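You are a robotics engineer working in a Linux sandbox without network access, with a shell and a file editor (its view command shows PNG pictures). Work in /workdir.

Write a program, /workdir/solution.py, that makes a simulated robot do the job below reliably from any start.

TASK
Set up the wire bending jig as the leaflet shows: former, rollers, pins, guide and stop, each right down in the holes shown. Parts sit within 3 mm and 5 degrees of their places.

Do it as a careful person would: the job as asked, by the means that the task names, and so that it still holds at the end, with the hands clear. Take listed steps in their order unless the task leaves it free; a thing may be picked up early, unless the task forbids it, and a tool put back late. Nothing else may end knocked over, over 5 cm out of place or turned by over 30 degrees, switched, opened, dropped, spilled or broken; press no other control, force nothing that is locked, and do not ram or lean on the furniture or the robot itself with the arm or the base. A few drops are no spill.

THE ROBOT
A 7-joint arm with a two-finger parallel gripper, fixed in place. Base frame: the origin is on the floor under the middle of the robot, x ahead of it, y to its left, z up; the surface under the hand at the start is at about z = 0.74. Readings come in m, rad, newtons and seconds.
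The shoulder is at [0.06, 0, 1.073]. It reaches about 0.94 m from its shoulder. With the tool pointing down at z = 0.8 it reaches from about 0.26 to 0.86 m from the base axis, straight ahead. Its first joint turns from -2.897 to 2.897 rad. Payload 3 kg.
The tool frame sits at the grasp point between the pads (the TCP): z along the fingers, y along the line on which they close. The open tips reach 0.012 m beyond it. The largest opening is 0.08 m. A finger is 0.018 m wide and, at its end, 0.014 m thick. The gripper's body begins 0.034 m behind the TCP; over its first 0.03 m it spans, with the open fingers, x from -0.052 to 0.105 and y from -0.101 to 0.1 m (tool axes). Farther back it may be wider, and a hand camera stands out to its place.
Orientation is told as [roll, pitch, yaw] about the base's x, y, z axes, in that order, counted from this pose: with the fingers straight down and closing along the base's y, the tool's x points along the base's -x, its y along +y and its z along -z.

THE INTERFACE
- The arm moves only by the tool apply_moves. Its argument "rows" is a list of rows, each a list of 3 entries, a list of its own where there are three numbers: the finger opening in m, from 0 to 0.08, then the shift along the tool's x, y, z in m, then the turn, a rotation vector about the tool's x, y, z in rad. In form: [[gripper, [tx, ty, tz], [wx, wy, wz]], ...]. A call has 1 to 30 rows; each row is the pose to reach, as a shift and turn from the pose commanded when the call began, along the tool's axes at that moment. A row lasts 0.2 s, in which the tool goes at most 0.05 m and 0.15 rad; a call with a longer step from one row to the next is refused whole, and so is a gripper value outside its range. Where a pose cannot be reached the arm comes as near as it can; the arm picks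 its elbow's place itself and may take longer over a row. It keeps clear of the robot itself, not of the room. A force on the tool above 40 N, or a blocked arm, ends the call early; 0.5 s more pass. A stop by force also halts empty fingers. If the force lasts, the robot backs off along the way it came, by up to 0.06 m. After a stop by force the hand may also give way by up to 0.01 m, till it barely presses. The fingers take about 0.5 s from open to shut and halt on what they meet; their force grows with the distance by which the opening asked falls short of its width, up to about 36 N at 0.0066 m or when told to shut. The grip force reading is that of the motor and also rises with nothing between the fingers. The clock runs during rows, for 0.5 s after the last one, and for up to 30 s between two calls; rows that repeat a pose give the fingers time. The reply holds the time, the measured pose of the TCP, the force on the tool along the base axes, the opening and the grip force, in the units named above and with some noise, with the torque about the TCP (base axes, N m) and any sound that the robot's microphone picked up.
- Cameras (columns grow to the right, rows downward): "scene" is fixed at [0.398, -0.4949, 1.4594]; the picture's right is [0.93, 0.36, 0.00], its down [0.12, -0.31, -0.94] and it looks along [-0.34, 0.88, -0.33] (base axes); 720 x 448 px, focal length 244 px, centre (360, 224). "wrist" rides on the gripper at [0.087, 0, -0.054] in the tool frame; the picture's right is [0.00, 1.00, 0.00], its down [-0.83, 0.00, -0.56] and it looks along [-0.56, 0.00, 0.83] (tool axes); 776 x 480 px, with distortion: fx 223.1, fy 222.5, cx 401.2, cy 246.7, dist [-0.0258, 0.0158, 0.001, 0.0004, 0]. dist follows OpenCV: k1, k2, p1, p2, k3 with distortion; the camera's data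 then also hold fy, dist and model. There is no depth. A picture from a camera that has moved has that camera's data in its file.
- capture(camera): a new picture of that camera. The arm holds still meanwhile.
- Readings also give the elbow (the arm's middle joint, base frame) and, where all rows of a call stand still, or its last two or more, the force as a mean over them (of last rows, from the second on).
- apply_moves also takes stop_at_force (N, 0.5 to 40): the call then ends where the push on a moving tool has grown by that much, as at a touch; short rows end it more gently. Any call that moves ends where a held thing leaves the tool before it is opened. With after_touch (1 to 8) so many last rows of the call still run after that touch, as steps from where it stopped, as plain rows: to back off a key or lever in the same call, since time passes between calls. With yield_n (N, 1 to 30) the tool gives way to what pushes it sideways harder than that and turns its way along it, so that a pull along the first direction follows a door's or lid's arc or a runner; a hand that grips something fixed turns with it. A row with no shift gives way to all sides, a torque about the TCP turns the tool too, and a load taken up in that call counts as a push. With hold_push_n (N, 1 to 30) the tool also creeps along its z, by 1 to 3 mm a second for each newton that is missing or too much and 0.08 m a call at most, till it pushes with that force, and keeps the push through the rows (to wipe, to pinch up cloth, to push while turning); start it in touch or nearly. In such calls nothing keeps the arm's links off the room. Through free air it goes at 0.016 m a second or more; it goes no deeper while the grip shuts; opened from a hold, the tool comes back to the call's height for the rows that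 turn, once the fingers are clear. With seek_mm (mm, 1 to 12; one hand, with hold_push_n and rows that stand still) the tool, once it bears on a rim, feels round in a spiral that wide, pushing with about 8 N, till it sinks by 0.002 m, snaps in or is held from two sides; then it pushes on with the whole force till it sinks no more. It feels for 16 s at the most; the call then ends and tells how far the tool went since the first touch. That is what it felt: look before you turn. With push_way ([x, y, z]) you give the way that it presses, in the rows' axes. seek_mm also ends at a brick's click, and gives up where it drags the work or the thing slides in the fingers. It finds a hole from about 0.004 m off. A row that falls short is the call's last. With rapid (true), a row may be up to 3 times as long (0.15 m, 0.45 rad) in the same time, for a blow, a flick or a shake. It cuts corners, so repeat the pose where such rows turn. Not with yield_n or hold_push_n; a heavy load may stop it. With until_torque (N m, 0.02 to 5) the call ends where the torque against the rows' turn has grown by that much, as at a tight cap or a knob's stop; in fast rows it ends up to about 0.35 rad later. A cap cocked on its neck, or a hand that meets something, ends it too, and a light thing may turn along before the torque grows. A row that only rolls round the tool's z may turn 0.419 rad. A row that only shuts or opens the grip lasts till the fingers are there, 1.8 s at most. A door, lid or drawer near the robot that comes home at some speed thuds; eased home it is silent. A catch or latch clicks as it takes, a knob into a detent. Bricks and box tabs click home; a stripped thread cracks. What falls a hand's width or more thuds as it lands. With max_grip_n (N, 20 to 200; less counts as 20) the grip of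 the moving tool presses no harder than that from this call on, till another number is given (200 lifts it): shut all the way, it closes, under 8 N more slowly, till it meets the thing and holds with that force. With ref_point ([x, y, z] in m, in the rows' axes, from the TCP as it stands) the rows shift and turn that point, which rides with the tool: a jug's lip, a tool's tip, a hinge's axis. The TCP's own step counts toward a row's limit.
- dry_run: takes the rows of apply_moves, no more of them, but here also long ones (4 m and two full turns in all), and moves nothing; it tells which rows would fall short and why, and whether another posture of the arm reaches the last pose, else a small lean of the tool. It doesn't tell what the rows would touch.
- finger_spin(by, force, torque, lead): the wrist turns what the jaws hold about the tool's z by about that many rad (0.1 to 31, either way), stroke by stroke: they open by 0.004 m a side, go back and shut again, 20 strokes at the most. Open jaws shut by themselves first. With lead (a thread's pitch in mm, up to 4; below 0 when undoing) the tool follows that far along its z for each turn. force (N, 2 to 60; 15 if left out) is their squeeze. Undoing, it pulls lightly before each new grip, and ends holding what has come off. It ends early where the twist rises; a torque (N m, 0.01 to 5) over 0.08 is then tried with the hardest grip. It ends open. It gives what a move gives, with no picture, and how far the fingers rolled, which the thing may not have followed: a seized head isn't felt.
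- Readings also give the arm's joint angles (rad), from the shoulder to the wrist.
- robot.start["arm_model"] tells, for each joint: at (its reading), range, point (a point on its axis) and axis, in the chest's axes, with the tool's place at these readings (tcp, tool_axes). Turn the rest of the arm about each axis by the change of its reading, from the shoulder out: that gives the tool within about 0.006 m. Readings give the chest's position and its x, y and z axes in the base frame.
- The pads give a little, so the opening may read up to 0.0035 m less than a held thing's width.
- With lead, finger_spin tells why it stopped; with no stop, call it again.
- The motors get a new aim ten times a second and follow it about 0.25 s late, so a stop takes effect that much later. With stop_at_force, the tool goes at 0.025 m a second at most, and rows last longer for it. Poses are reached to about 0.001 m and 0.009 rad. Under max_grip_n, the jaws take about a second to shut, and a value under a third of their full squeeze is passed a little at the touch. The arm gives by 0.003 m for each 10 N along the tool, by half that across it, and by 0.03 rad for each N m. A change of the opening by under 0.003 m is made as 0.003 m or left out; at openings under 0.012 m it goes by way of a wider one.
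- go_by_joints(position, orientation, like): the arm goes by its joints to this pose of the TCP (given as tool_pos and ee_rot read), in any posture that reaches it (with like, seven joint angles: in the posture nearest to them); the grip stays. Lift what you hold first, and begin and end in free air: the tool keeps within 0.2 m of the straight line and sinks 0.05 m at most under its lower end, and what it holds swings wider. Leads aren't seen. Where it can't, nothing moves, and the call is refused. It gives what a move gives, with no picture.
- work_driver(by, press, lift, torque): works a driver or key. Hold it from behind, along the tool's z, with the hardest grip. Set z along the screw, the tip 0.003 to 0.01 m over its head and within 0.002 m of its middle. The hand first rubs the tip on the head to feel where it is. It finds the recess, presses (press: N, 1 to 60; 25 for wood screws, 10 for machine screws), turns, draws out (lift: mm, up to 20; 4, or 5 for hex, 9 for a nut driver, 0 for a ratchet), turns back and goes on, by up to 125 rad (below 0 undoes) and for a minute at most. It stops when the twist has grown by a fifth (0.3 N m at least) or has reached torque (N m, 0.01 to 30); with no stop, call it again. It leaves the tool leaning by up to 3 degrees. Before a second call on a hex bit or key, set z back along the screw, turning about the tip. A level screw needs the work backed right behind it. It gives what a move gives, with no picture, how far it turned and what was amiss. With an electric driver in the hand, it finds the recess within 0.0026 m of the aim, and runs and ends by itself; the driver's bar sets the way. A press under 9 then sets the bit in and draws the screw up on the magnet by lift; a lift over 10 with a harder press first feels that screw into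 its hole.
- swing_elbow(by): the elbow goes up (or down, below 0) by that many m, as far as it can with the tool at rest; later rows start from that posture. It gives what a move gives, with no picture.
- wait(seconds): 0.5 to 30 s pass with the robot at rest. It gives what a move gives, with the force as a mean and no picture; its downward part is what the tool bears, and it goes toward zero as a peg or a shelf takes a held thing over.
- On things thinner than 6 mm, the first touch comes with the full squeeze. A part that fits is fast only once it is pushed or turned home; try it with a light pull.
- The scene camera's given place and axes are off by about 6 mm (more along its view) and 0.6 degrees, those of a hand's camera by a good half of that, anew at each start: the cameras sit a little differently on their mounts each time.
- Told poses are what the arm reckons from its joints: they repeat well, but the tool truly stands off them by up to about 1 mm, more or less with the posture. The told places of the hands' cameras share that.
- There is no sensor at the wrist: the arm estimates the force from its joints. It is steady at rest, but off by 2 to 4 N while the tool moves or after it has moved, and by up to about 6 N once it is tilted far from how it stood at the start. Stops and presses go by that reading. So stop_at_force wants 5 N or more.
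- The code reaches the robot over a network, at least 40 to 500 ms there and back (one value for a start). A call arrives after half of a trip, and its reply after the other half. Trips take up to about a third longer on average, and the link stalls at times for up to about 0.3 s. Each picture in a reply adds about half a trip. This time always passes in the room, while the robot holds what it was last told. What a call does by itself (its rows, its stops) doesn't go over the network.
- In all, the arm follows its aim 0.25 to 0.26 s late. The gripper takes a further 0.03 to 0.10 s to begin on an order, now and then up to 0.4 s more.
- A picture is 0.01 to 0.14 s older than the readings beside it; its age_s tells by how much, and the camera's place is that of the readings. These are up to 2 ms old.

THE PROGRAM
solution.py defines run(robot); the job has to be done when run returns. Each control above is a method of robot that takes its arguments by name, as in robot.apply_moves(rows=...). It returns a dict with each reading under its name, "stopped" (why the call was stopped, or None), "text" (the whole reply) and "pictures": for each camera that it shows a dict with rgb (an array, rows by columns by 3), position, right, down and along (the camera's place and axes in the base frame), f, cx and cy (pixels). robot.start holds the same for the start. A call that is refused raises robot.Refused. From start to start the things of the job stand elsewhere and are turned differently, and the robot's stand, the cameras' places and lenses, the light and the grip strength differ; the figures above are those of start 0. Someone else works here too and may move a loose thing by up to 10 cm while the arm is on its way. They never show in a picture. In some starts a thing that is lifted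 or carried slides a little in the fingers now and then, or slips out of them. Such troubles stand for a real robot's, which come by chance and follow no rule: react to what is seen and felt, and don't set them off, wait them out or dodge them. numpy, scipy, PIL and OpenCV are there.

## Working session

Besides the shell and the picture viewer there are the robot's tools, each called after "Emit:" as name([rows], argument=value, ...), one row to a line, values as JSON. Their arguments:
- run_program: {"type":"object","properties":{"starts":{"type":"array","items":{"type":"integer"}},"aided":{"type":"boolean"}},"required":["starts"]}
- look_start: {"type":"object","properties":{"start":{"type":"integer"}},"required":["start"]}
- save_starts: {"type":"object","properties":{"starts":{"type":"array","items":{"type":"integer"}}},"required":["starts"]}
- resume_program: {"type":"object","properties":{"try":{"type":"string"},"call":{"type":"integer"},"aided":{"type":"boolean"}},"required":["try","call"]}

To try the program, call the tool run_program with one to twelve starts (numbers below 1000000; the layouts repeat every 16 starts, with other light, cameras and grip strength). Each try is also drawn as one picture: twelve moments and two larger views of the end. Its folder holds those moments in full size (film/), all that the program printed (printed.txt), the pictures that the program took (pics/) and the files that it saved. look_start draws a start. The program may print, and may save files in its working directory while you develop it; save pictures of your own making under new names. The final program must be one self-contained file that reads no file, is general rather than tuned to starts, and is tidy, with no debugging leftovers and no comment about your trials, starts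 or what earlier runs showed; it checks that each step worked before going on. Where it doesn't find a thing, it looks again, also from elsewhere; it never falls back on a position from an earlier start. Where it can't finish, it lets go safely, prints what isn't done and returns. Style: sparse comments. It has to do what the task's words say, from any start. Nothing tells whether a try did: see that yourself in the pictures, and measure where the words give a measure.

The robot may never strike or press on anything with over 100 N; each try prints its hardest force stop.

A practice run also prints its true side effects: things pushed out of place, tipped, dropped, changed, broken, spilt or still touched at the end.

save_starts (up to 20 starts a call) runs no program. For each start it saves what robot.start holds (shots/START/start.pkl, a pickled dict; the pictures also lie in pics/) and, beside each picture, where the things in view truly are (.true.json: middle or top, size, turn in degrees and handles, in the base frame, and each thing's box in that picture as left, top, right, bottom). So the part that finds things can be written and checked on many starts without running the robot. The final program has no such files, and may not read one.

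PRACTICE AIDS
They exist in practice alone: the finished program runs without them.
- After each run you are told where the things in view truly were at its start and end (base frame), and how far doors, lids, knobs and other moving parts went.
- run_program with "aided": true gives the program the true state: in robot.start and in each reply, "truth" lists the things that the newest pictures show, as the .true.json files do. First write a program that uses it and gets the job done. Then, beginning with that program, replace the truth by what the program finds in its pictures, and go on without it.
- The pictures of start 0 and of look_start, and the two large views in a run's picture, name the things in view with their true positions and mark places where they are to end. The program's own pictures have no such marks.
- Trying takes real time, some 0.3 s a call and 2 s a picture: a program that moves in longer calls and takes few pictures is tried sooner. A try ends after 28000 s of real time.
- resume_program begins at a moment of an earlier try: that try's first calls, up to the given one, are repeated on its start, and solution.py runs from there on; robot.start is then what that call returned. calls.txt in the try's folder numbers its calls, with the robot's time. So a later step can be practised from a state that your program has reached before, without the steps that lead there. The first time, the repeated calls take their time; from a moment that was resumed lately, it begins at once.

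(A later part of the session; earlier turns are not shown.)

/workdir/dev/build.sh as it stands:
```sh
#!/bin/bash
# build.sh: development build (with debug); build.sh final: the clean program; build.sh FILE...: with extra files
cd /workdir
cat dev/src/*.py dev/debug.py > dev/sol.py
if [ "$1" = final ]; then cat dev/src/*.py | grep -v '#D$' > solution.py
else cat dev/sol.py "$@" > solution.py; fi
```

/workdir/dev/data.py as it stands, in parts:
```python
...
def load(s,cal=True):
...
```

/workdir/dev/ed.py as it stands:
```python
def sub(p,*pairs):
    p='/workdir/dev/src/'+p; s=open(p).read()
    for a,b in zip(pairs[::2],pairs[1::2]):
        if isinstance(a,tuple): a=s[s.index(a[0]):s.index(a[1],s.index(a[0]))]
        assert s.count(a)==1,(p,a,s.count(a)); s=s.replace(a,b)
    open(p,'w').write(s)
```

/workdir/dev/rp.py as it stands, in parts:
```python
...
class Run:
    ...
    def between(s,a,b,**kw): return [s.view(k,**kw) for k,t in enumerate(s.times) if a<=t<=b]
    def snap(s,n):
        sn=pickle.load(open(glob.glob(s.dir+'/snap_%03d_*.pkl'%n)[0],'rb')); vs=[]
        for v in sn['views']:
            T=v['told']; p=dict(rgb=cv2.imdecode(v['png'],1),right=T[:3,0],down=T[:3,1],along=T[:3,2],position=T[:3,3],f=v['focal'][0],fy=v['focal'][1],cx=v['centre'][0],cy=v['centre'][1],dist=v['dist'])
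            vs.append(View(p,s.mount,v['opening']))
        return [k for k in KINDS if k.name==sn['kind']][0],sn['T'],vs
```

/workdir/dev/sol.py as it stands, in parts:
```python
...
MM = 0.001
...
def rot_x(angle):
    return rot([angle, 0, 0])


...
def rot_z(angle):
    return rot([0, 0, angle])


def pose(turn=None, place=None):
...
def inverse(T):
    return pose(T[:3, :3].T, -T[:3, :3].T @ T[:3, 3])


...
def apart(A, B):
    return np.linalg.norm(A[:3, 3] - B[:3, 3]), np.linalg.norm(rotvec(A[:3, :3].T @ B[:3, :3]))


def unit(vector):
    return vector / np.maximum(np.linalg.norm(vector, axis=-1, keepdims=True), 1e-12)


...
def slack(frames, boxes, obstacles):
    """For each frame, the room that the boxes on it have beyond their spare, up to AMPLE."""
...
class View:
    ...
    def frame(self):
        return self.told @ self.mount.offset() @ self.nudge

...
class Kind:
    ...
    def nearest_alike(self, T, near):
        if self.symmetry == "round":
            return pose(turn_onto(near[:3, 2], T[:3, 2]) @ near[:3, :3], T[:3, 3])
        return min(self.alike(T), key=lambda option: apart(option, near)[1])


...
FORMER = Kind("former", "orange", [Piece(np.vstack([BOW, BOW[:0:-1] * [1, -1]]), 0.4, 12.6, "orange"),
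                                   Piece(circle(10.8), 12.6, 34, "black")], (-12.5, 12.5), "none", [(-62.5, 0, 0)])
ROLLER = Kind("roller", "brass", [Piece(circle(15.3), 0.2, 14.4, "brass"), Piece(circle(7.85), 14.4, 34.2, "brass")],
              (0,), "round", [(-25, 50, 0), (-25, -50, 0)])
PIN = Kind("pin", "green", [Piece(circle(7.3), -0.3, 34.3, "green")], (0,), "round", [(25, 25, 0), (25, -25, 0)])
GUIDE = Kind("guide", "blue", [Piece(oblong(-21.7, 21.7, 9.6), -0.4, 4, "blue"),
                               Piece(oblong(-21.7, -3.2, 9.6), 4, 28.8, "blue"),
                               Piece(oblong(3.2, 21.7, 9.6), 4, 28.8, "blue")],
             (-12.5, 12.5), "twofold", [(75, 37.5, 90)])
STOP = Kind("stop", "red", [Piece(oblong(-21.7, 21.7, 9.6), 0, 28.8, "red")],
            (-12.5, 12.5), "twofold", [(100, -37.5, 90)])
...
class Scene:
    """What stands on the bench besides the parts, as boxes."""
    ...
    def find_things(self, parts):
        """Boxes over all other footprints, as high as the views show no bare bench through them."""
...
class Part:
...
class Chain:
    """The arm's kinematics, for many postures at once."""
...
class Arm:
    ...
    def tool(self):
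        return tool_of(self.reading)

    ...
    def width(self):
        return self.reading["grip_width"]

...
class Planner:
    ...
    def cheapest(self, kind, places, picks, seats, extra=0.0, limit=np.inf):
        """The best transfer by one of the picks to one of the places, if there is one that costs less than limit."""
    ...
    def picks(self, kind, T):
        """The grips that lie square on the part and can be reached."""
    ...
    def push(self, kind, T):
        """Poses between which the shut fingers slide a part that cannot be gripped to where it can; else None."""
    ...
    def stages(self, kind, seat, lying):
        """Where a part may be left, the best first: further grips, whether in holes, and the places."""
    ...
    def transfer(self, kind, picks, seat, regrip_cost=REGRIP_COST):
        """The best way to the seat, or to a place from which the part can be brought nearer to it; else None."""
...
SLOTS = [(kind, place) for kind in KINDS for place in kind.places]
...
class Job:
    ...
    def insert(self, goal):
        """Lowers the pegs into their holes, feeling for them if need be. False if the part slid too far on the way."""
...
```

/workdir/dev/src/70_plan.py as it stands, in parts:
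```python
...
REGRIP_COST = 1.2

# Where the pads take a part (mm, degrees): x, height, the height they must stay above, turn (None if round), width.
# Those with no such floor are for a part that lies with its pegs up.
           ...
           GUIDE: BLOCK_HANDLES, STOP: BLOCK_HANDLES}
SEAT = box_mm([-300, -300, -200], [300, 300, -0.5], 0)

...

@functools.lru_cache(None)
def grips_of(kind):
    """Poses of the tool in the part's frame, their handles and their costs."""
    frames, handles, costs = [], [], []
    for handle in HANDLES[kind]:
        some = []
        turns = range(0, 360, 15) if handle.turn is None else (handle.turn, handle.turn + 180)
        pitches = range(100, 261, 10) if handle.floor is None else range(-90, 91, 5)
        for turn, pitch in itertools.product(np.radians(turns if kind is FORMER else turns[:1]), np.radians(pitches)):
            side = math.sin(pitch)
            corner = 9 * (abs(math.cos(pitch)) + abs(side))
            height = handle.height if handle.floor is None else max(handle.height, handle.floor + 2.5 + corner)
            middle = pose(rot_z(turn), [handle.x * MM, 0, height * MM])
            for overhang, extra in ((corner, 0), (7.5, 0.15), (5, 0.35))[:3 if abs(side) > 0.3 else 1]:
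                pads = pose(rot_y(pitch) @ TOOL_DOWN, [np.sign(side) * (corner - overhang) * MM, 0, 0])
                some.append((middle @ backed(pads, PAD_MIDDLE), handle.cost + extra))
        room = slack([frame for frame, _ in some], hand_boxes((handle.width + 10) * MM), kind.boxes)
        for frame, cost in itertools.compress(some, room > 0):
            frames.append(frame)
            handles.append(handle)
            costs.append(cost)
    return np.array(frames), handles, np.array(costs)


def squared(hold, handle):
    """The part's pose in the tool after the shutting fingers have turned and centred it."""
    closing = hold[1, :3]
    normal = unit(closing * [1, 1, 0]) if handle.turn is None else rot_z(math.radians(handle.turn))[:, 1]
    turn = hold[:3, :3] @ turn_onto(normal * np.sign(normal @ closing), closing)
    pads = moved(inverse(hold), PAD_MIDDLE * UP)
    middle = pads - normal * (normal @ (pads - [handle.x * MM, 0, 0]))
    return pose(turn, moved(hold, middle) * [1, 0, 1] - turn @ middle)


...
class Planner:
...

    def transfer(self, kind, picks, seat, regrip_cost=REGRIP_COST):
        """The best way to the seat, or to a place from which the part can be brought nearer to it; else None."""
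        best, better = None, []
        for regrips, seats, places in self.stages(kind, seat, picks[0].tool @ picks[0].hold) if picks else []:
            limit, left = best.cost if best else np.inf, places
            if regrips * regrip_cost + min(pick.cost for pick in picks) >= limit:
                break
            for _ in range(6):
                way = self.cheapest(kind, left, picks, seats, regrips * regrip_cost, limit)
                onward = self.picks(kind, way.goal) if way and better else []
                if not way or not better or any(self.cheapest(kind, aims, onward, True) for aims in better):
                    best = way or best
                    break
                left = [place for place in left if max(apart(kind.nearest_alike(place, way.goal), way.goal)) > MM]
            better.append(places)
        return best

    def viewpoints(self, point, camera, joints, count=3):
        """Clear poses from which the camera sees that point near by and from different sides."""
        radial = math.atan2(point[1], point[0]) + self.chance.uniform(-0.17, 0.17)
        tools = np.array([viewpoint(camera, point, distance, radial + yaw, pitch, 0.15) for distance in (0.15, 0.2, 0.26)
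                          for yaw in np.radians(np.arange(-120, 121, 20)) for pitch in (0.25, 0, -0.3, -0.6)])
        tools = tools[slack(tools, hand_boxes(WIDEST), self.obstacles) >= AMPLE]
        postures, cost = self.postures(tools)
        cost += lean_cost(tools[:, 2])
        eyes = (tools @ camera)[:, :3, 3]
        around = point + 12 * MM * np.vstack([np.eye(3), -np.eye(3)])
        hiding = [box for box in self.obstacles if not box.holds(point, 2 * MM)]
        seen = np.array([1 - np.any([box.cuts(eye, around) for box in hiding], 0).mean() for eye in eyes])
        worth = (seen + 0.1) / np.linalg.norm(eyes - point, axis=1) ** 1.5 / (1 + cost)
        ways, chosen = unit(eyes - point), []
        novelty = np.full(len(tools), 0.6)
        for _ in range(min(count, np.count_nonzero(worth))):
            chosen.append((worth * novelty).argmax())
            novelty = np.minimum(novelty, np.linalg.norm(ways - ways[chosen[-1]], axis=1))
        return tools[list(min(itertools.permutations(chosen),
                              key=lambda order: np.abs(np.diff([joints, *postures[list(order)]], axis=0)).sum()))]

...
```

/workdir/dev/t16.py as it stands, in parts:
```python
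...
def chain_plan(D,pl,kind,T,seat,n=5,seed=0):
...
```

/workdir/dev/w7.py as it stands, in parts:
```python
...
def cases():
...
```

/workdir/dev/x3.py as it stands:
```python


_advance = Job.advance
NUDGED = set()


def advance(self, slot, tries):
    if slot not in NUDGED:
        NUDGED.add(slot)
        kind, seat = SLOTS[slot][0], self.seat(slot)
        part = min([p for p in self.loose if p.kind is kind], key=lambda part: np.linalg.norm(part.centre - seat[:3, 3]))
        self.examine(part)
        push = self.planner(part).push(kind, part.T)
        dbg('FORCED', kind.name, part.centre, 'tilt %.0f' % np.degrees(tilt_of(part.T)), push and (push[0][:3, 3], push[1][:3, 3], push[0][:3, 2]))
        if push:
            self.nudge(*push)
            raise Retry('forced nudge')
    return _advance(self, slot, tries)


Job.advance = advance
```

View /workdir/v/a.png

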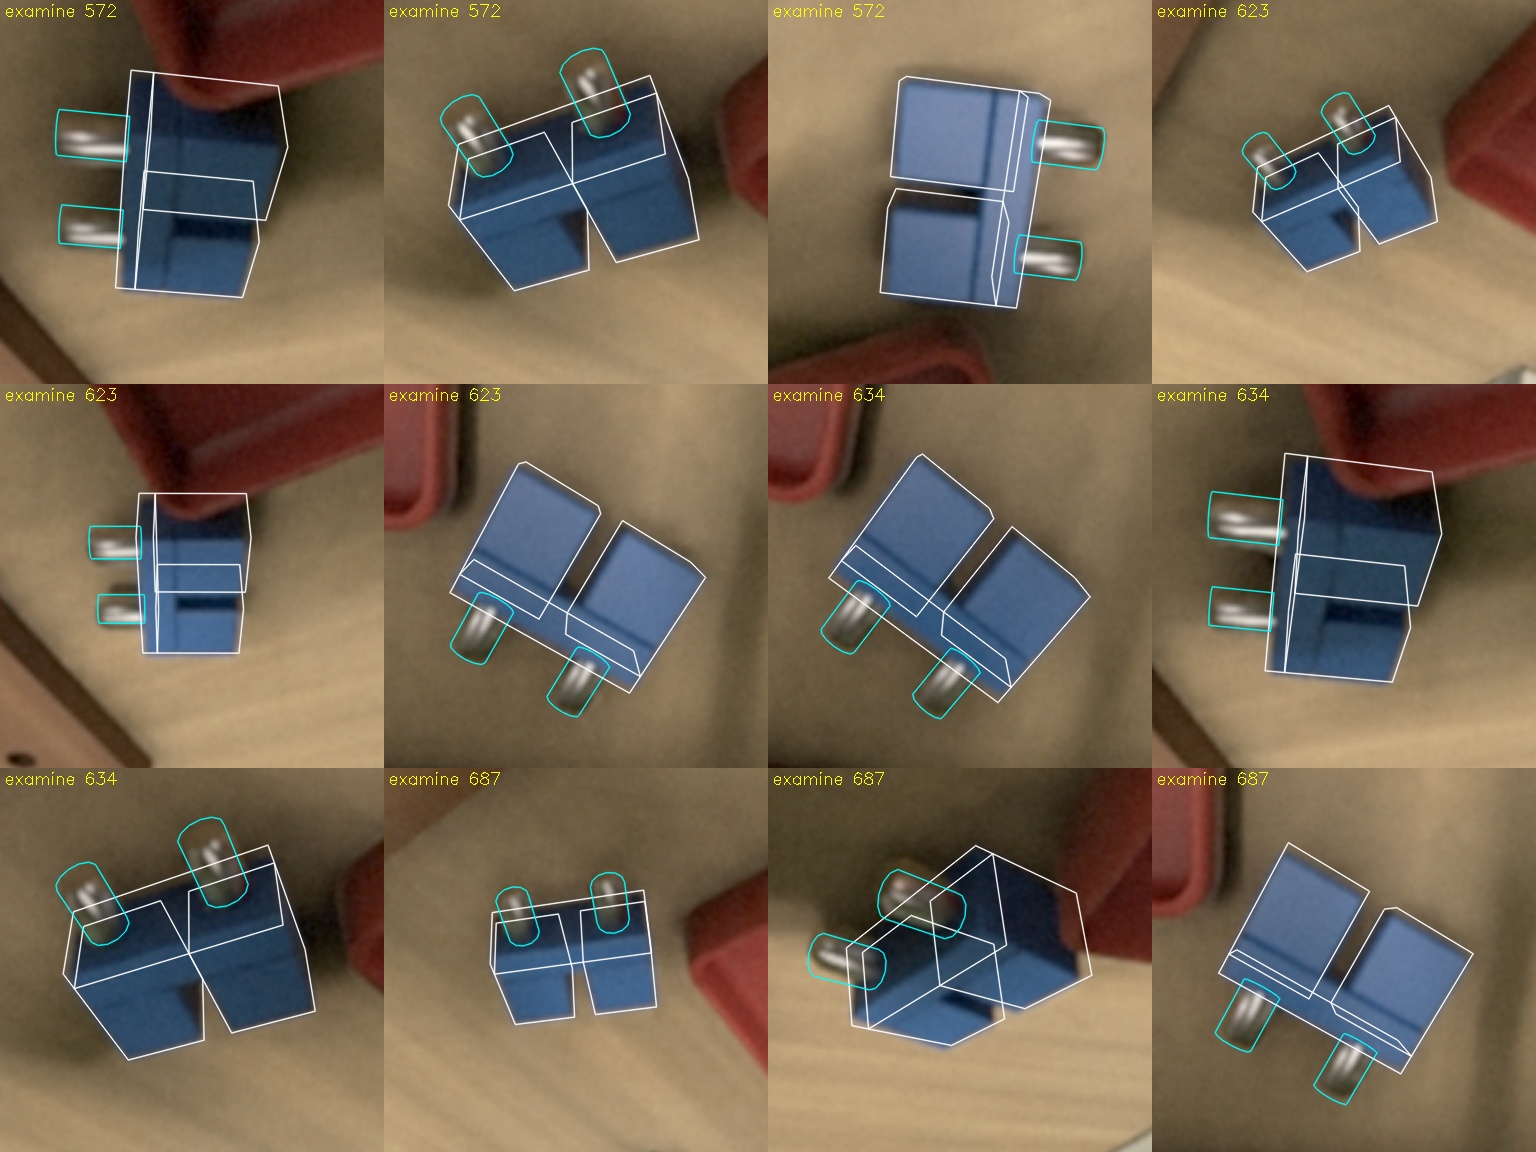

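```bash
cd /workdir; cat > dev/w14.py <<'E'
from rp import *
import time
R=Run('020_start4'); vs=R.between(503,545); print(len(vs))
sc=Scene(R.plate,vs)
kind,T,_=R.snap(35)
start=pickle.load(open(glob.glob('shots/*/start.pkl')[0],'rb'))
others=[Part(k,R.plate@pl) for k,pl in SLOTS[:5]]
sc.find_things(others+[Part(kind,T),Part(STOP,pose(None,[0.51,0.256,0.7535]))])
print('trays',[(b.frame[:3,3],b.half) for b in sc.trays]); print('things',[(b.frame[:3,3],b.half) for b in sc.things]); print('racks',[(b.frame[:3,3],b.half) for b in sc.blocks])
pl=Planner(Chain(start),sc,others,np.random.default_rng(0))
print(T)
for src in (pl.picks,pl.askew_picks):
    t=time.time(); P=src(kind,T); print(src.__name__,len(P),'%.1f'%(time.time()-t))
    t=time.time(); w=pl.transfer(kind,P,R.plate@SLOTS[5][1]); print(w and (w.cost,w.pick.handle,w.pick.tool[:3,2],w.goal,w.seats),'%.1f'%(time.time()-t))
t=time.time(); print(pl.push(kind,T),'%.1f'%(time.time()-t))
E
bash dev/build.sh; PYTHONPATH=dev python dev/w14.py; cat dev/w8.py; cat dev/w6.py
```

```text
from w7 import *
for s,D,sc,pl,kind,T,seat in cases():
    if not pl.picks(kind,T):
        t0=time.time(); p=pl.push(kind,T); c=moved(T,kind.middle)
        print(s,kind.name,'t%.0f'%np.degrees(tilt_of(T)),'r %.2f'%np.hypot(*c[:2]),(c-D['plate'][:3,3]),p and ((p[1][:3,3]-p[0][:3,3])*1000,lean(p[0])),'%.1fs'%(time.time()-t0),flush=True)
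# random resting poses anywhere in the job area: can the planner bring them home?
from t16 import *
from scipy.spatial import ConvexHull
def rests(kind):
    H=ConvexHull(kind.corners); out=[]
    com=kind.middle if kind is not FORMER else np.array([-0.002,0,0.009])
    for eq,simplex in zip(H.equations,H.simplices):
        n=eq[:3]; foot=com-n*(n@com+eq[3])
        if (H.equations[:,:3]@foot+H.equations[:,3]).max()<1e-6 and all(n@m<0.999 for m in out): out.append(n)
    return out
seed=int(sys.argv[1]); rng=np.random.default_rng(seed); fails=0; FAILS=[]; n=0
for s in map(int,sys.argv[2:]):
    D=load(s); vs=D['views']['survey']+D['views']['cal']; sc=Scene(D['plate'],vs); ch=Chain(D['start'])
    base=[Part(KN[t['name']],poses[s,k]) for k,t in enumerate(D['parts'])]; sc.find_things(base)
    for trial in range(14):
        slot=rng.integers(7); kind=SLOTS[slot][0]
        others=[Part(k,D['plate']@pl) for k,pl in SLOTS[:slot]]+[p for p in base if KINDS.index(p.kind)>KINDS.index(kind)]
        pl=Planner(ch,sc,others,rng); R=rests(kind)
        tilts={}
        for nrm in R: tilts.setdefault(round(nrm[2],1),[]).append(nrm)
        while True:
            grp=list(tilts.values())[rng.integers(len(tilts))]; nrm=grp[rng.integers(len(grp))]
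            Rm=rot_z(rng.uniform(0,6.3))@turn_onto(nrm,-UP)
            xy=D['plate'][:3,3]+[rng.normal(0,0.1),rng.uniform(-0.2,0.4),0]
            T=pose(Rm,xy-Rm@kind.middle); pts=moved(T,kind.skin); T[2,3]+=sc.floor(xy[None])[0]-pts[:,2].min()
            if slack(shifted(T,MM*UP),kind.boxes,pl.obstacles[1:])[0]>-2.2*MM: break
        t0=time.time(); tools=pl.viewpoints(xy*[1,1,0]+moved(T,kind.middle)*UP,D['mount'].told,np.array([0,0.5,0,1.8,0,0.85,0]))
        o,ok=chain_plan(D,pl,kind,T,D['plate']@SLOTS[slot][1]); n+=1; fails+=not ok
        if not ok: FAILS.append((s,slot,T)); pickle.dump(FAILS,open(f'/tmp/fails_{seed}.pkl','wb'))
        if not ok: print(s,'OK ' if ok else 'FAIL',kind.name,'views',len(tools),'rel',(xy-D['plate'][:3,3])[:2],'abs',xy[:2],'z %.3f'%sc.floor(xy[None])[0],' | '.join(x[:14]+x[x.find('->'):][:9] for x in o),'%.0fs'%(time.time()-t0),flush=True)
print('fails',fails,'of',n)Traceback (most recent call last):
  File "/workdir/dev/w14.py", line 1, in <module>
    from rp import *
  File "/workdir/dev/rp.py", line 2, in <module>
    from data import *
  File "/workdir/dev/data.py", line 2, in <module>
    from sol import *
  File "/workdir/dev/sol.py", line 7, in <module>
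    import cv2
ModuleNotFoundError: No module named 'cv2'
```

```bash
cd /workdir; echo $PYTHONPATH; python dev/w14.py; cat dev/t16.py
```

```text
9
trays [(array([0.615 , 0.558 , 0.7531]), array([0.09  , 0.105 , 0.0135]))]
things [(array([ 0.6435, -0.285 ,  0.7846]), array([0.0285, 0.027 , 0.045 ])), (array([ 0.7308, -0.5897,  0.9346]), array([0.0734, 0.0799, 0.195 ])), (array([ 0.768 , -0.7305,  0.7974]), array([0.0431, 0.0686, 0.0577])), (array([ 0.7613, -0.2948,  0.9346]), array([0.0325, 0.0463, 0.195 ])), (array([ 0.8985, -0.699 ,  0.9346]), array([0.021 , 0.0165, 0.195 ])), (array([1.0275, 0.81  , 0.9346]), array([0.0435, 0.093 , 0.195 ]))]
racks [(array([ 0.7242, -0.0878,  0.7496]), array([0.126 , 0.076 , 0.0105])), (array([0.7215, 0.2325, 0.7486]), array([0.106, 0.046, 0.009])), (array([0.7215, 0.353 , 0.7486]), array([0.106, 0.046, 0.009]))]
[[-0.8949 -0.      0.4462  0.7306]
 [ 0.4462  0.      0.8949  0.4466]
 [-0.      1.     -0.      0.7501]
 [ 0.      0.      0.      1.    ]]
picks 0 0.1
None 0.0
askew_picks 0 0.7
None 0.0
None 1.2
from data import *
poses=pickle.load(open('dev/poses.pkl','rb'))
np.set_printoptions(precision=2)
def lean(T): return '%2.0f(%+.0f,cam%+.1f)'%(np.degrees(math.acos(-T[2,2].clip(-1,1))),np.degrees(math.atan2(-T[1,2],-T[0,2])),T[2,0])
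def chain_plan(D,pl,kind,T,seat,n=5,seed=0):
    o=[]; chance=np.random.default_rng(seed)
    for k in range(n):
        t0=time.time(); tag=''
        w=pl.transfer(kind,pl.picks(kind,T),seat,REGRIP_COST*(1+k))
        if not w: w=pl.transfer(kind,pl.askew_picks(kind,T),seat,REGRIP_COST*(1+k)); tag='ASKEW '
        if not w: o.append('NONE t%.0f %.0fs'%(np.degrees(tilt_of(T)),time.time()-t0)); return o,False
        direct=np.linalg.norm(w.goal[:3,3]-seat[:3,3])<1e-4
        G=w.goal@inverse(w.pick.hold)
        o.append(tag+'t%.0f c%.2f w%.0f+%.0f %s r%.1f ask%.0f -> %s %s %.1fs'%(np.degrees(tilt_of(T)),w.cost,w.pick.handle.width,w.pick.opening*1000-w.pick.handle.width,lean(w.pick.tool),1000*slack(w.pick.tool,hand_boxes(w.pick.opening),pl.obstacles)[0],np.degrees(apart(kind.nearest_alike(T,w.pick.tool@w.pick.hold),w.pick.tool@w.pick.hold)[1]),'seat' if direct else ('hole%s'%np.round(moved(inverse(D['plate']),w.goal[:3,3])[:2]*1000) if w.seats else 'bench%s t%.0f'%(np.round(w.goal[:2,3],2),np.degrees(tilt_of(w.goal)))),lean(G),time.time()-t0))
        T=w.goal
        if direct: return o,True
    return o,False
if __name__=='__main__':
  for s in map(int,sys.argv[1:]):
    D=load(s); vs=D['views']['survey']+D['views']['cal']; sc=Scene(D['plate'],vs); ch=Chain(D['start'])
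    parts=[Part(KN[t['name']],poses[s,k]) for k,t in enumerate(D['parts'])]
    if s==31: parts[0].T=pose(None,np.array(D['parts'][0]['centre'])-[0,0,0.0085])
    sc.find_things(parts); done=[]; print('==',s)
    for kind in KINDS:
        for place in kind.places:
            p=[p for p in parts if p.kind is kind and p not in done][0]; seat=D['plate']@place
            F=levelled(kind,p.T); p.T=p.T if F is None else F
            pl=Planner(ch,sc,[q for q in parts if q is not p],np.random.default_rng(0))
            o,ok=chain_plan(D,pl,kind,p.T,seat); p.T=seat
            done.append(p)
            if len(o)>1 or not ok or 'ASKEW' in o[0]: print('  ',kind.name,' | '.join(o),flush=True)
```

```bash
cd /workdir; cp -r dev/src /tmp/src_020; python - <<'E'
import sys; sys.path.insert(0,'dev')
from ed import sub
sub('70_plan.py', ('# Where the pads take a part', 'SEAT = box_mm'), '''# Where the pads take a part (mm): x, height, the height they must stay above, the axis they shut along, width.
# Those with no such floor are for a part that lies with its pegs up.
Handle = collections.namedtuple("Handle", "x height floor axis width cost")
BLOCK_HANDLES = [Handle(0, 18, 0, "y", 19.2, 0), Handle(0, 18, 0, "x", 43.4, 0.05), Handle(0, 25, 0, "x", 43.4, 0.2),
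                 Handle(12.5, 18, 0, "y", 19.2, 0.4), Handle(-12.5, 18, 0, "y", 19.2, 0.4),
                 Handle(0, 10, None, "x", 43.4, 0.3), Handle(0, 10, None, "y", 19.2, 0.3),
                 Handle(12.5, 7.7, -14, "z", 42.3, 1), Handle(-12.5, 7.7, -14, "z", 42.3, 1)]
HANDLES = {FORMER: [Handle(0, 24, 12.6, "round", 21.6, 0), Handle(5, 8, 0, "y", 64.6, 0.5),
                    Handle(-4.3, 8, 0, "x", 52.3, 0.8), Handle(5, 5, None, "y", 64.6, 0.5),
                    Handle(-4.3, 5, None, "x", 52.3, 0.8)],
           ROLLER: [Handle(0, 10, 0, "round", 30.6, 0), Handle(0, 25, 14.4, "round", 15.7, 0.1),
                    Handle(0, 7, None, "round", 30.6, 0.3), Handle(0, 10.4, -14, "z", 47.7, 1)],
           PIN: [Handle(0, 17, 0, "round", 14.6, 0), Handle(0, 25, 0, "round", 14.6, 0.1),
                 Handle(0, 10, None, "round", 14.6, 0.3), Handle(0, 10.4, -14, "z", 47.8, 1)],
           GUIDE: BLOCK_HANDLES, STOP: BLOCK_HANDLES}
''',
'''@functools.lru_cache(None)
def grips_of(kind):''', '''def handle_turns(kind, handle):
    """The turns that bring the y axis onto the lines along which the fingers may shut."""
    if handle.axis == "z":
        return [rot_z(math.pi / 2) @ rot_x(sign * math.pi / 2) for sign in (1, -1)]
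    angles = {"round": range(0, 360, 15), "y": (0, 180), "x": (90, 270)}[handle.axis]
    return [rot_z(math.radians(angle)) for angle in (angles if kind.symmetry == "none" else angles[:1])]


@functools.lru_cache(None)
def grips_of(kind):''',
'''        turns = range(0, 360, 15) if handle.turn is None else (handle.turn, handle.turn + 180)
''', '',
'itertools.product(np.radians(turns if kind is FORMER else turns[:1]), np.radians(pitches))', 'itertools.product(handle_turns(kind, handle), np.radians(pitches))',
'middle = pose(rot_z(turn), [handle.x * MM, 0, height * MM])', 'middle = pose(turn, [handle.x * MM, 0, height * MM])',
'normal = unit(closing * [1, 1, 0]) if handle.turn is None else rot_z(math.radians(handle.turn))[:, 1]', 'normal = unit(closing * [1, 1, 0]) if handle.axis == "round" else np.eye(3)["xyz".index(handle.axis)]',
'(pads - [handle.x * MM, 0, 0]))', '(pads - np.array([handle.x, 0, handle.height]) * MM))')
E
sed -n 1,40p dev/src/70_plan.py | grep -n "SEAT" ; cat dev/ed.py; bash dev/build.sh; python dev/w14.py | tail -12; ls /tmp/fails_*
```

```text
26:SEAT = box_mm([-300, -300, -200], [300, 300, -0.5], 0)
def sub(p,*pairs):
    p='/workdir/dev/src/'+p; s=open(p).read()
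    for a,b in zip(pairs[::2],pairs[1::2]):
        if isinstance(a,tuple): a=s[s.index(a[0]):s.index(a[1],s.index(a[0]))]
        assert s.count(a)==1,(p,a,s.count(a)); s=s.replace(a,b)
    open(p,'w').write(s)
[[-0.8949 -0.      0.4462  0.7306]
 [ 0.4462  0.      0.8949  0.4466]
 [-0.      1.     -0.      0.7501]
 [ 0.      0.      0.      1.    ]]
picks 24 0.2
(np.float64(6.76755061007486), Handle(x=12.5, height=7.7, floor=-14, axis='z', width=42.3, cost=1), array([ 0.3782, -0.1886, -0.9063]), array([[-0.866 , -0.    , -0.5   ,  0.5201],
       [ 0.5   , -0.    , -0.866 , -0.1857],
       [ 0.    , -1.    ,  0.    ,  0.7492],
       [ 0.    ,  0.    ,  0.    ,  1.    ]]), False) 1.3
askew_picks 0 0.8
None 0.0
None 1.3
/tmp/fails_1.pkl
/tmp/fails_2.pkl
```

```bash
cd /workdir; python - <<'E'
import pickle
for k in (1,2): f=pickle.load(open(f'/tmp/fails_{k}.pkl','rb')); print(len(f),[a[0] for a in f])
E
cp /tmp/fails_1.pkl /tmp/old_fails_1.pkl; cp /tmp/fails_2.pkl /tmp/old_fails_2.pkl
export OMP_NUM_THREADS=1 OPENBLAS_NUM_THREADS=1
(timeout 560 python dev/w6.py 1 16 17 18 19 20 21 22 23 > /tmp/f1.txt 2>&1 &) ; timeout 560 python dev/w6.py 2 24 25 26 27 28 29 30 31 > /tmp/f2.txt 2>&1; sleep 5; cat /tmp/f1.txt /tmp/f2.txt | cut -c1-220
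```

```text
6 [18, 18, 20, 26, 26, 28]
16 [17, 19, 21, 21, 21, 21, 21, 23, 23, 25, 25, 27, 29, 29, 31, 31]
17 FAIL guide views 3 rel [-0.01 -0.16] abs [ 0.66 -0.39] z 0.741 NONE t0 3ss 4s
17 FAIL stop views 3 rel [0.1  0.08] abs [ 0.77 -0.16] z 0.741 NONE t180 1ss 1s
18 FAIL roller views 3 rel [0.11 0.12] abs [ 0.74 -0.17] z 0.740 NONE t111 1ss 1s
19 FAIL former views 3 rel [ 0.09 -0.16] abs [ 0.72 -0.24] z 0.742 NONE t90 0ss 0s
19 FAIL former views 3 rel [0.16 0.13] abs [0.78 0.05] z 0.742 NONE t117 0ss 1s
21 FAIL guide views 3 rel [ 0.11 -0.19] abs [ 0.79 -0.38] z 0.742 NONE t90 1ss 1s
23 FAIL roller views 3 rel [-0.   -0.14] abs [ 0.62 -0.18] z 0.742 NONE t180 1ss 1s
fails 7 of 112
25 FAIL guide views 3 rel [ 0.14 -0.17] abs [ 0.82 -0.31] z 0.741 NONE t0 2ss 2s
28 FAIL pin views 3 rel [-0.01 -0.14] abs [ 0.61 -0.32] z 0.742 NONE t180 1ss 1s
29 FAIL roller views 3 rel [0.06 0.07] abs [ 0.73 -0.01] z 0.762 NONE t111 3ss 3s
30 FAIL pin views 3 rel [ 0.02 -0.15] abs [ 0.7  -0.24] z 0.743 NONE t0 3ss 3s
30 FAIL guide views 3 rel [-0.01  0.4 ] abs [0.67 0.31] z 0.761 t180 c6.73 w19-> bench[ | t90 c9.85 w19+-> bench[ | t90 c14.77 w19-> bench[ | t90 c19.69 w19-> bench[ | t90 c24.61 w19-> bench[ 17s
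fails 5 of 112
```

```bash
cd /workdir; cat > dev/w15.py <<'E'
from w7 import *
for s,D,sc,pl,kind,T,seat in cases():
    if s==30 and kind is GUIDE:
        o,ok=chain_plan(D,pl,kind,T,seat,3); print('\n'.join(o))
        w=pl.transfer(kind,pl.picks(kind,T),seat); T2=w.goal; P=pl.picks(kind,T2); print(T2,len(P))
        for regrips,seats,places in pl.stages(kind,seat,T2):
            way=pl.cheapest(kind,places,P,seats)
            print(regrips,seats,len(places),way and (way.cost,way.goal[:3,3],way.pick.handle))
        print(seat, slack(seat,kind.boxes,sc.things),slack(seat,kind.boxes,sc.leaflets),[(b.frame[:3,3],b.half) for b in sc.things])
E
python dev/w15.py
```

```text
t180 c6.73 w19+12 30(-172,cam-0.5) r5.0 ask0 -> bench[0.46 0.32] t90 60(+30,cam+0.9) 2.6s
t90 c9.85 w19+12  0(-60,cam+0.0) r11.2 ask0 -> bench[ 0.49 -0.24] t90  0(-120,cam+0.0) 4.7s
t90 c14.77 w19+12  0(-120,cam+0.0) r11.2 ask0 -> bench[ 0.49 -0.24] t90  0(-120,cam+0.0) 4.5s
[[ 0.   -0.5  -0.87  0.46]
 [ 0.    0.87 -0.5   0.32]
 [ 1.    0.    0.    0.76]
 [ 0.    0.    0.    1.  ]] 226
0 True 1 None
1 True 38 None
1.7 False 36 None
3.8 False 36 (np.float64(2.5262186595884764), array([0.46, 0.3 , 0.75]), Handle(x=12.5, height=7.7, floor=-14, axis='z', width=42.3, cost=1))
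4.1 False 36 (np.float64(0.011544450033792772), array([ 0.49, -0.24,  0.76]), Handle(x=0, height=18, floor=0, axis='y', width=19.2, cost=0))
4.4 False 36 None
4.7 False 36 None
5.0 False 36 (np.float64(0.07649154352104644), array([ 0.49, -0.24,  0.77]), Handle(x=0, height=18, floor=0, axis='y', width=19.2, cost=0))
7 False 36 (np.float64(0.011544450033792761), array([ 0.49, -0.24,  0.76]), Handle(x=0, height=18, floor=0, axis='y', width=19.2, cost=0))
[[ 1.    0.    0.    0.71]
 [-0.    1.    0.   -0.16]
 [ 0.    0.    1.    0.76]
 [ 0.    0.    0.    1.  ]] [0.01] [0.01] [(array([0.45, 0.78, 0.94]), array([0.12, 0.04, 0.19])), (array([ 0.6 , -0.29,  0.79]), array([0.03, 0.03, 0.05])), (array([ 0.69, -0.59,  0.94]), array([0.07, 0.08, 0.19])), (array([ 0.72, -0.31,  0.88]), array([0.03, 0.07, 0.13])), (array([ 0.73, -0.72,  0.8 ]), array([0.02, 0.06, 0.06])), (array([0.99, 0.82, 0.94]), array([0.09, 0.05, 0.19])), (array([ 1.02, -0.18,  0.94]), array([0.03, 0.01, 0.19]))]
```

```bash
cd /workdir; cat > dev/w15.py <<'E'
from w7 import *
for s,D,sc,pl,kind,T,seat in cases():
    if s==30 and kind is GUIDE:
        w=pl.transfer(kind,pl.picks(kind,T),seat); T2=w.goal; P=pl.picks(kind,T2); print(T2,len(P))
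        d={}
        for p in P: d.setdefault(tuple(p.handle),set()).add(round(np.degrees(np.arccos(-inverse(p.hold)[2,2]))))
        for k,v in d.items(): print(k,sorted(v))
        fr,h,c=grips_of(kind); d={}
        for f,hh in zip(fr,h): d.setdefault(tuple(hh),set()).add(round(np.degrees(np.arccos(-f[2,2]))))
        for k,v in d.items(): print('all',k,sorted(v))
        print([(p.kind.name,p.centre) for p in pl.others])
E
python dev/w15.py
```

```text
[[ 0.   -0.5  -0.87  0.46]
 [ 0.    0.87 -0.5   0.32]
 [ 1.    0.    0.    0.76]
 [ 0.    0.    0.    1.  ]] 226
(0, 18, 0, 'y', 19.2, 0) [65, 70, 75, 80, 85, 90]
(12.5, 18, 0, 'y', 19.2, 0.4) [65, 70, 75, 80, 85, 90]
(-12.5, 18, 0, 'y', 19.2, 0.4) [65, 70, 75, 80, 85, 90]
(0, 10, None, 'y', 19.2, 0.3) [100, 110, 120, 130, 140, 150]
(12.5, 7.7, -14, 'z', 42.3, 1) [90]
(-12.5, 7.7, -14, 'z', 42.3, 1) [90]
all (0, 18, 0, 'y', 19.2, 0) [0, 5, 10, 15, 20, 25, 30, 35, 40, 45, 50, 55, 60, 65, 70, 75, 80, 85, 90]
all (0, 18, 0, 'x', 43.4, 0.05) [0, 5, 10, 15, 20, 25, 30, 35, 40, 45, 50, 55, 60, 65, 70, 75, 80, 85, 90]
all (0, 25, 0, 'x', 43.4, 0.2) [0, 5, 10, 15, 20, 25, 30, 35, 40, 45, 50, 55, 60, 65, 70, 75, 80, 85, 90]
all (12.5, 18, 0, 'y', 19.2, 0.4) [0, 5, 10, 15, 20, 25, 30, 35, 40, 45, 50, 55, 60, 65, 70, 75, 80, 85, 90]
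all (-12.5, 18, 0, 'y', 19.2, 0.4) [0, 5, 10, 15, 20, 25, 30, 35, 40, 45, 50, 55, 60, 65, 70, 75, 80, 85, 90]
all (0, 10, None, 'x', 43.4, 0.3) [100, 110, 120, 130, 140, 150, 160, 170, 180]
all (0, 10, None, 'y', 19.2, 0.3) [100, 110, 120, 130, 140, 150, 160, 170, 180]
all (12.5, 7.7, -14, 'z', 42.3, 1) [90]
all (-12.5, 7.7, -14, 'z', 42.3, 1) [90]
[('former', array([ 0.68, -0.02,  0.77])), ('roller', array([ 0.73, -0.06,  0.78])), ('roller', array([ 0.63, -0.06,  0.78])), ('pin', array([ 0.7 , -0.11,  0.78])), ('pin', array([ 0.65, -0.11,  0.78])), ('stop', array([0.63, 0.11, 0.77]))]
```

```bash
cd /workdir; python - <<'E'
import sys; sys.path.insert(0,'dev')
from ed import sub
sub('70_plan.py', ('    def transfer(self', '    def viewpoints(self'), '''    def regrips_from(self, kind, T, stages):
        """The grips still needed by way of the first of these stages that can be reached from T."""
        if not stages:
            return 0
        picks = self.picks(kind, T)
        return next((1 + regrips for regrips, places in stages if self.cheapest(kind, places, picks, True)), np.inf)

    def transfer(self, kind, picks, seat, regrip_cost=REGRIP_COST):
        """The best way to the seat, or to a place from which the part can be brought nearer to it; else None."""
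        best, least, better = None, np.inf, []
        for regrips, seats, places in self.stages(kind, seat, picks[0].tool @ picks[0].hold) if picks else []:
            if regrips * regrip_cost + min(pick.cost for pick in picks) >= least:
                break
            left = places
            for _ in range(6):
                way = self.cheapest(kind, left, picks, seats, regrips * regrip_cost, least)
                detour = max(self.regrips_from(kind, way.goal, better) - regrips, 0) * regrip_cost if way else 0
                if way and way.cost + detour < least:
                    best, least = way, way.cost + detour
                if not detour:
                    break
                left = [place for place in left if max(apart(kind.nearest_alike(place, way.goal), way.goal)) > MM]
            better.append((regrips, places))
        return best

''')
E
bash dev/build.sh; export OMP_NUM_THREADS=1 OPENBLAS_NUM_THREADS=1
(timeout 570 python dev/w6.py 1 16 17 18 19 20 21 22 23 > /tmp/f1.txt 2>&1 &) ; time timeout 570 python dev/w6.py 2 24 25 26 27 28 29 30 31 > /tmp/f2.txt 2>&1; sleep 5; cat /tmp/f1.txt /tmp/f2.txt | cut -c1-220
```

```text
17 FAIL guide views 3 rel [-0.01 -0.16] abs [ 0.66 -0.39] z 0.741 NONE t0 4ss 4s
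17 FAIL stop views 3 rel [0.1  0.08] abs [ 0.77 -0.16] z 0.741 NONE t180 1ss 1s
18 FAIL roller views 3 rel [0.11 0.12] abs [ 0.74 -0.17] z 0.740 NONE t111 1ss 1s
19 FAIL former views 3 rel [ 0.09 -0.16] abs [ 0.72 -0.24] z 0.742 NONE t90 0ss 0s
19 FAIL former views 3 rel [0.16 0.13] abs [0.78 0.05] z 0.742 NONE t117 0ss 1s
21 FAIL guide views 3 rel [ 0.11 -0.19] abs [ 0.79 -0.38] z 0.742 NONE t90 1ss 1s
23 FAIL roller views 3 rel [-0.   -0.14] abs [ 0.62 -0.18] z 0.742 NONE t180 1ss 1s
fails 7 of 112
25 FAIL guide views 3 rel [ 0.14 -0.17] abs [ 0.82 -0.31] z 0.741 NONE t0 2ss 2s
28 FAIL pin views 3 rel [-0.01 -0.14] abs [ 0.61 -0.32] z 0.742 NONE t180 1ss 1s
29 FAIL roller views 3 rel [0.06 0.07] abs [ 0.73 -0.01] z 0.762 NONE t111 3ss 4s
30 FAIL pin views 3 rel [ 0.02 -0.15] abs [ 0.7  -0.24] z 0.743 NONE t0 4ss 4s
fails 4 of 112
real	9m13.882s
user	9m7.832s
sys	0m0.655s
```

```bash
cd /workdir; export OMP_NUM_THREADS=1 OPENBLAS_NUM_THREADS=1; (python dev/t16.py 16 17 18 19 20 21 22 23 > /tmp/g1.txt 2>&1 &); python dev/t16.py 24 25 26 27 28 29 30 31 > /tmp/g2.txt 2>&1; sleep 15; cat /tmp/g1.txt /tmp/g2.txt | cut -c1-230; bash dev/build.sh dev/x3.py
```

```text
== 16
   former ASKEW t0 c1.59 w22+32 37(-173,cam+0.6) r6.9 ask2 -> seat 37(+5,cam+0.6) 5.2s
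   roller t90 c4.81 w31+12  0(-180,cam+0.0) r4.3 ask0 -> bench[ 0.42 -0.02] t90  0(-180,cam+0.0) 2.1s | t90 c1.24 w16+12 50(-0,cam+0.8) r6.3 ask0 -> seat 40(-30,cam-0.6) 1.1s
== 17
   roller t70 c4.85 w31+12 10(+178,cam-0.2) r6.8 ask0 -> bench[ 0.47 -0.25] t90 10(-30,cam+0.2) 2.3s | t90 c1.60 w16+12 20(-30,cam-0.3) r2.3 ask0 -> seat 70(-150,cam+0.9) 1.1s
   stop t0 c1.97 w19+12 15(+177,cam-0.3) r12.0 ask0 -> hole[ 50. -38.] 15(+180,cam-0.3) 1.9s | t0 c0.38 w43+12  5(+90,cam-0.1) r8.7 ask0 -> seat  5(+90,cam-0.1) 0.4s
== 18
   roller t110 c5.16 w31+12 20(-91,cam+0.3) r0.1 ask0 -> bench[ 0.41 -0.26] t90  0(-180,cam+0.0) 2.4s | t90 c2.20 w16+12 40(-30,cam+0.6) r1.1 ask0 -> seat 50(+60,cam-0.8) 1.1s
== 19
   roller t90 c4.79 w31+12  0(-180,cam+0.0) r4.7 ask0 -> bench[0.4  0.24] t90  0(-180,cam+0.0) 1.9s | t90 c1.22 w16+12 50(+30,cam+0.8) r6.3 ask0 -> seat 40(-30,cam-0.6) 1.0s
   stop ASKEW t0 c4.33 w19+19 42(+173,cam+0.7) r12.0 ask17 -> bench[0.41 0.25] t0 41(+30,cam+0.7) 7.5s | t0 c0.28 w43+12  0(-180,cam+0.0) r12.0 ask0 -> seat  0(-180,cam+0.0) 0.4s
== 20
== 21
   roller t111 c5.26 w31+12  1(-91,cam-0.0) r8.5 ask0 -> bench[0.47 0.26] t90 20(+30,cam+0.3) 3.0s | t90 c3.91 w16+12 20(-150,cam-0.3) r2.3 ask0 -> hole[  0. -50.] 70(-150,cam+0.9) 3.6s | t0 c0.11 w16+12  0(-0,cam+0.0) r12.0 ask0 
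== 22
== 23
== 24
   stop ASKEW t0 c4.37 w43+15 48(+136,cam+0.7) r1.0 ask12 -> bench[ 0.45 -0.01] t0 47(-0,cam+0.7) 6.2s | t0 c0.20 w43+12  0(-180,cam+0.0) r12.0 ask0 -> seat  0(-180,cam+0.0) 0.4s
== 25
   stop t90 c3.76 w43+12 30(+157,cam-0.5) r0.9 ask0 -> bench[0.46 0.3 ] t0 60(+30,cam+0.9) 1.6s | t0 c0.19 w43+12  0(-180,cam+0.0) r12.0 ask0 -> seat  0(-180,cam+0.0) 0.4s
== 26
   roller t110 c5.09 w31+12 20(-91,cam+0.3) r2.3 ask0 -> bench[ 0.47 -0.02] t90  0(-180,cam+0.0) 2.9s | t90 c1.41 w16+12 50(-0,cam+0.8) r1.1 ask0 -> seat 40(-45,cam-0.6) 1.2s
== 27
   stop t90 c4.09 w43+12 20(+179,cam-0.3) r0.9 ask0 -> bench[0.41 0.26] t0 70(+120,cam+0.9) 1.2s | t0 c0.27 w43+12  0(-180,cam+0.0) r12.0 ask0 -> seat  0(-180,cam+0.0) 0.4s
== 28
== 29
== 30
   roller t90 c3.64 w31+12 25(-96,cam-0.4) r0.8 ask0 -> hole[-25. -50.] 65(-135,cam+0.9) 2.7s | t0 c0.12 w16+12  0(-180,cam+0.0) r11.1 ask0 -> seat  0(-180,cam+0.0) 1.4s
== 31
```

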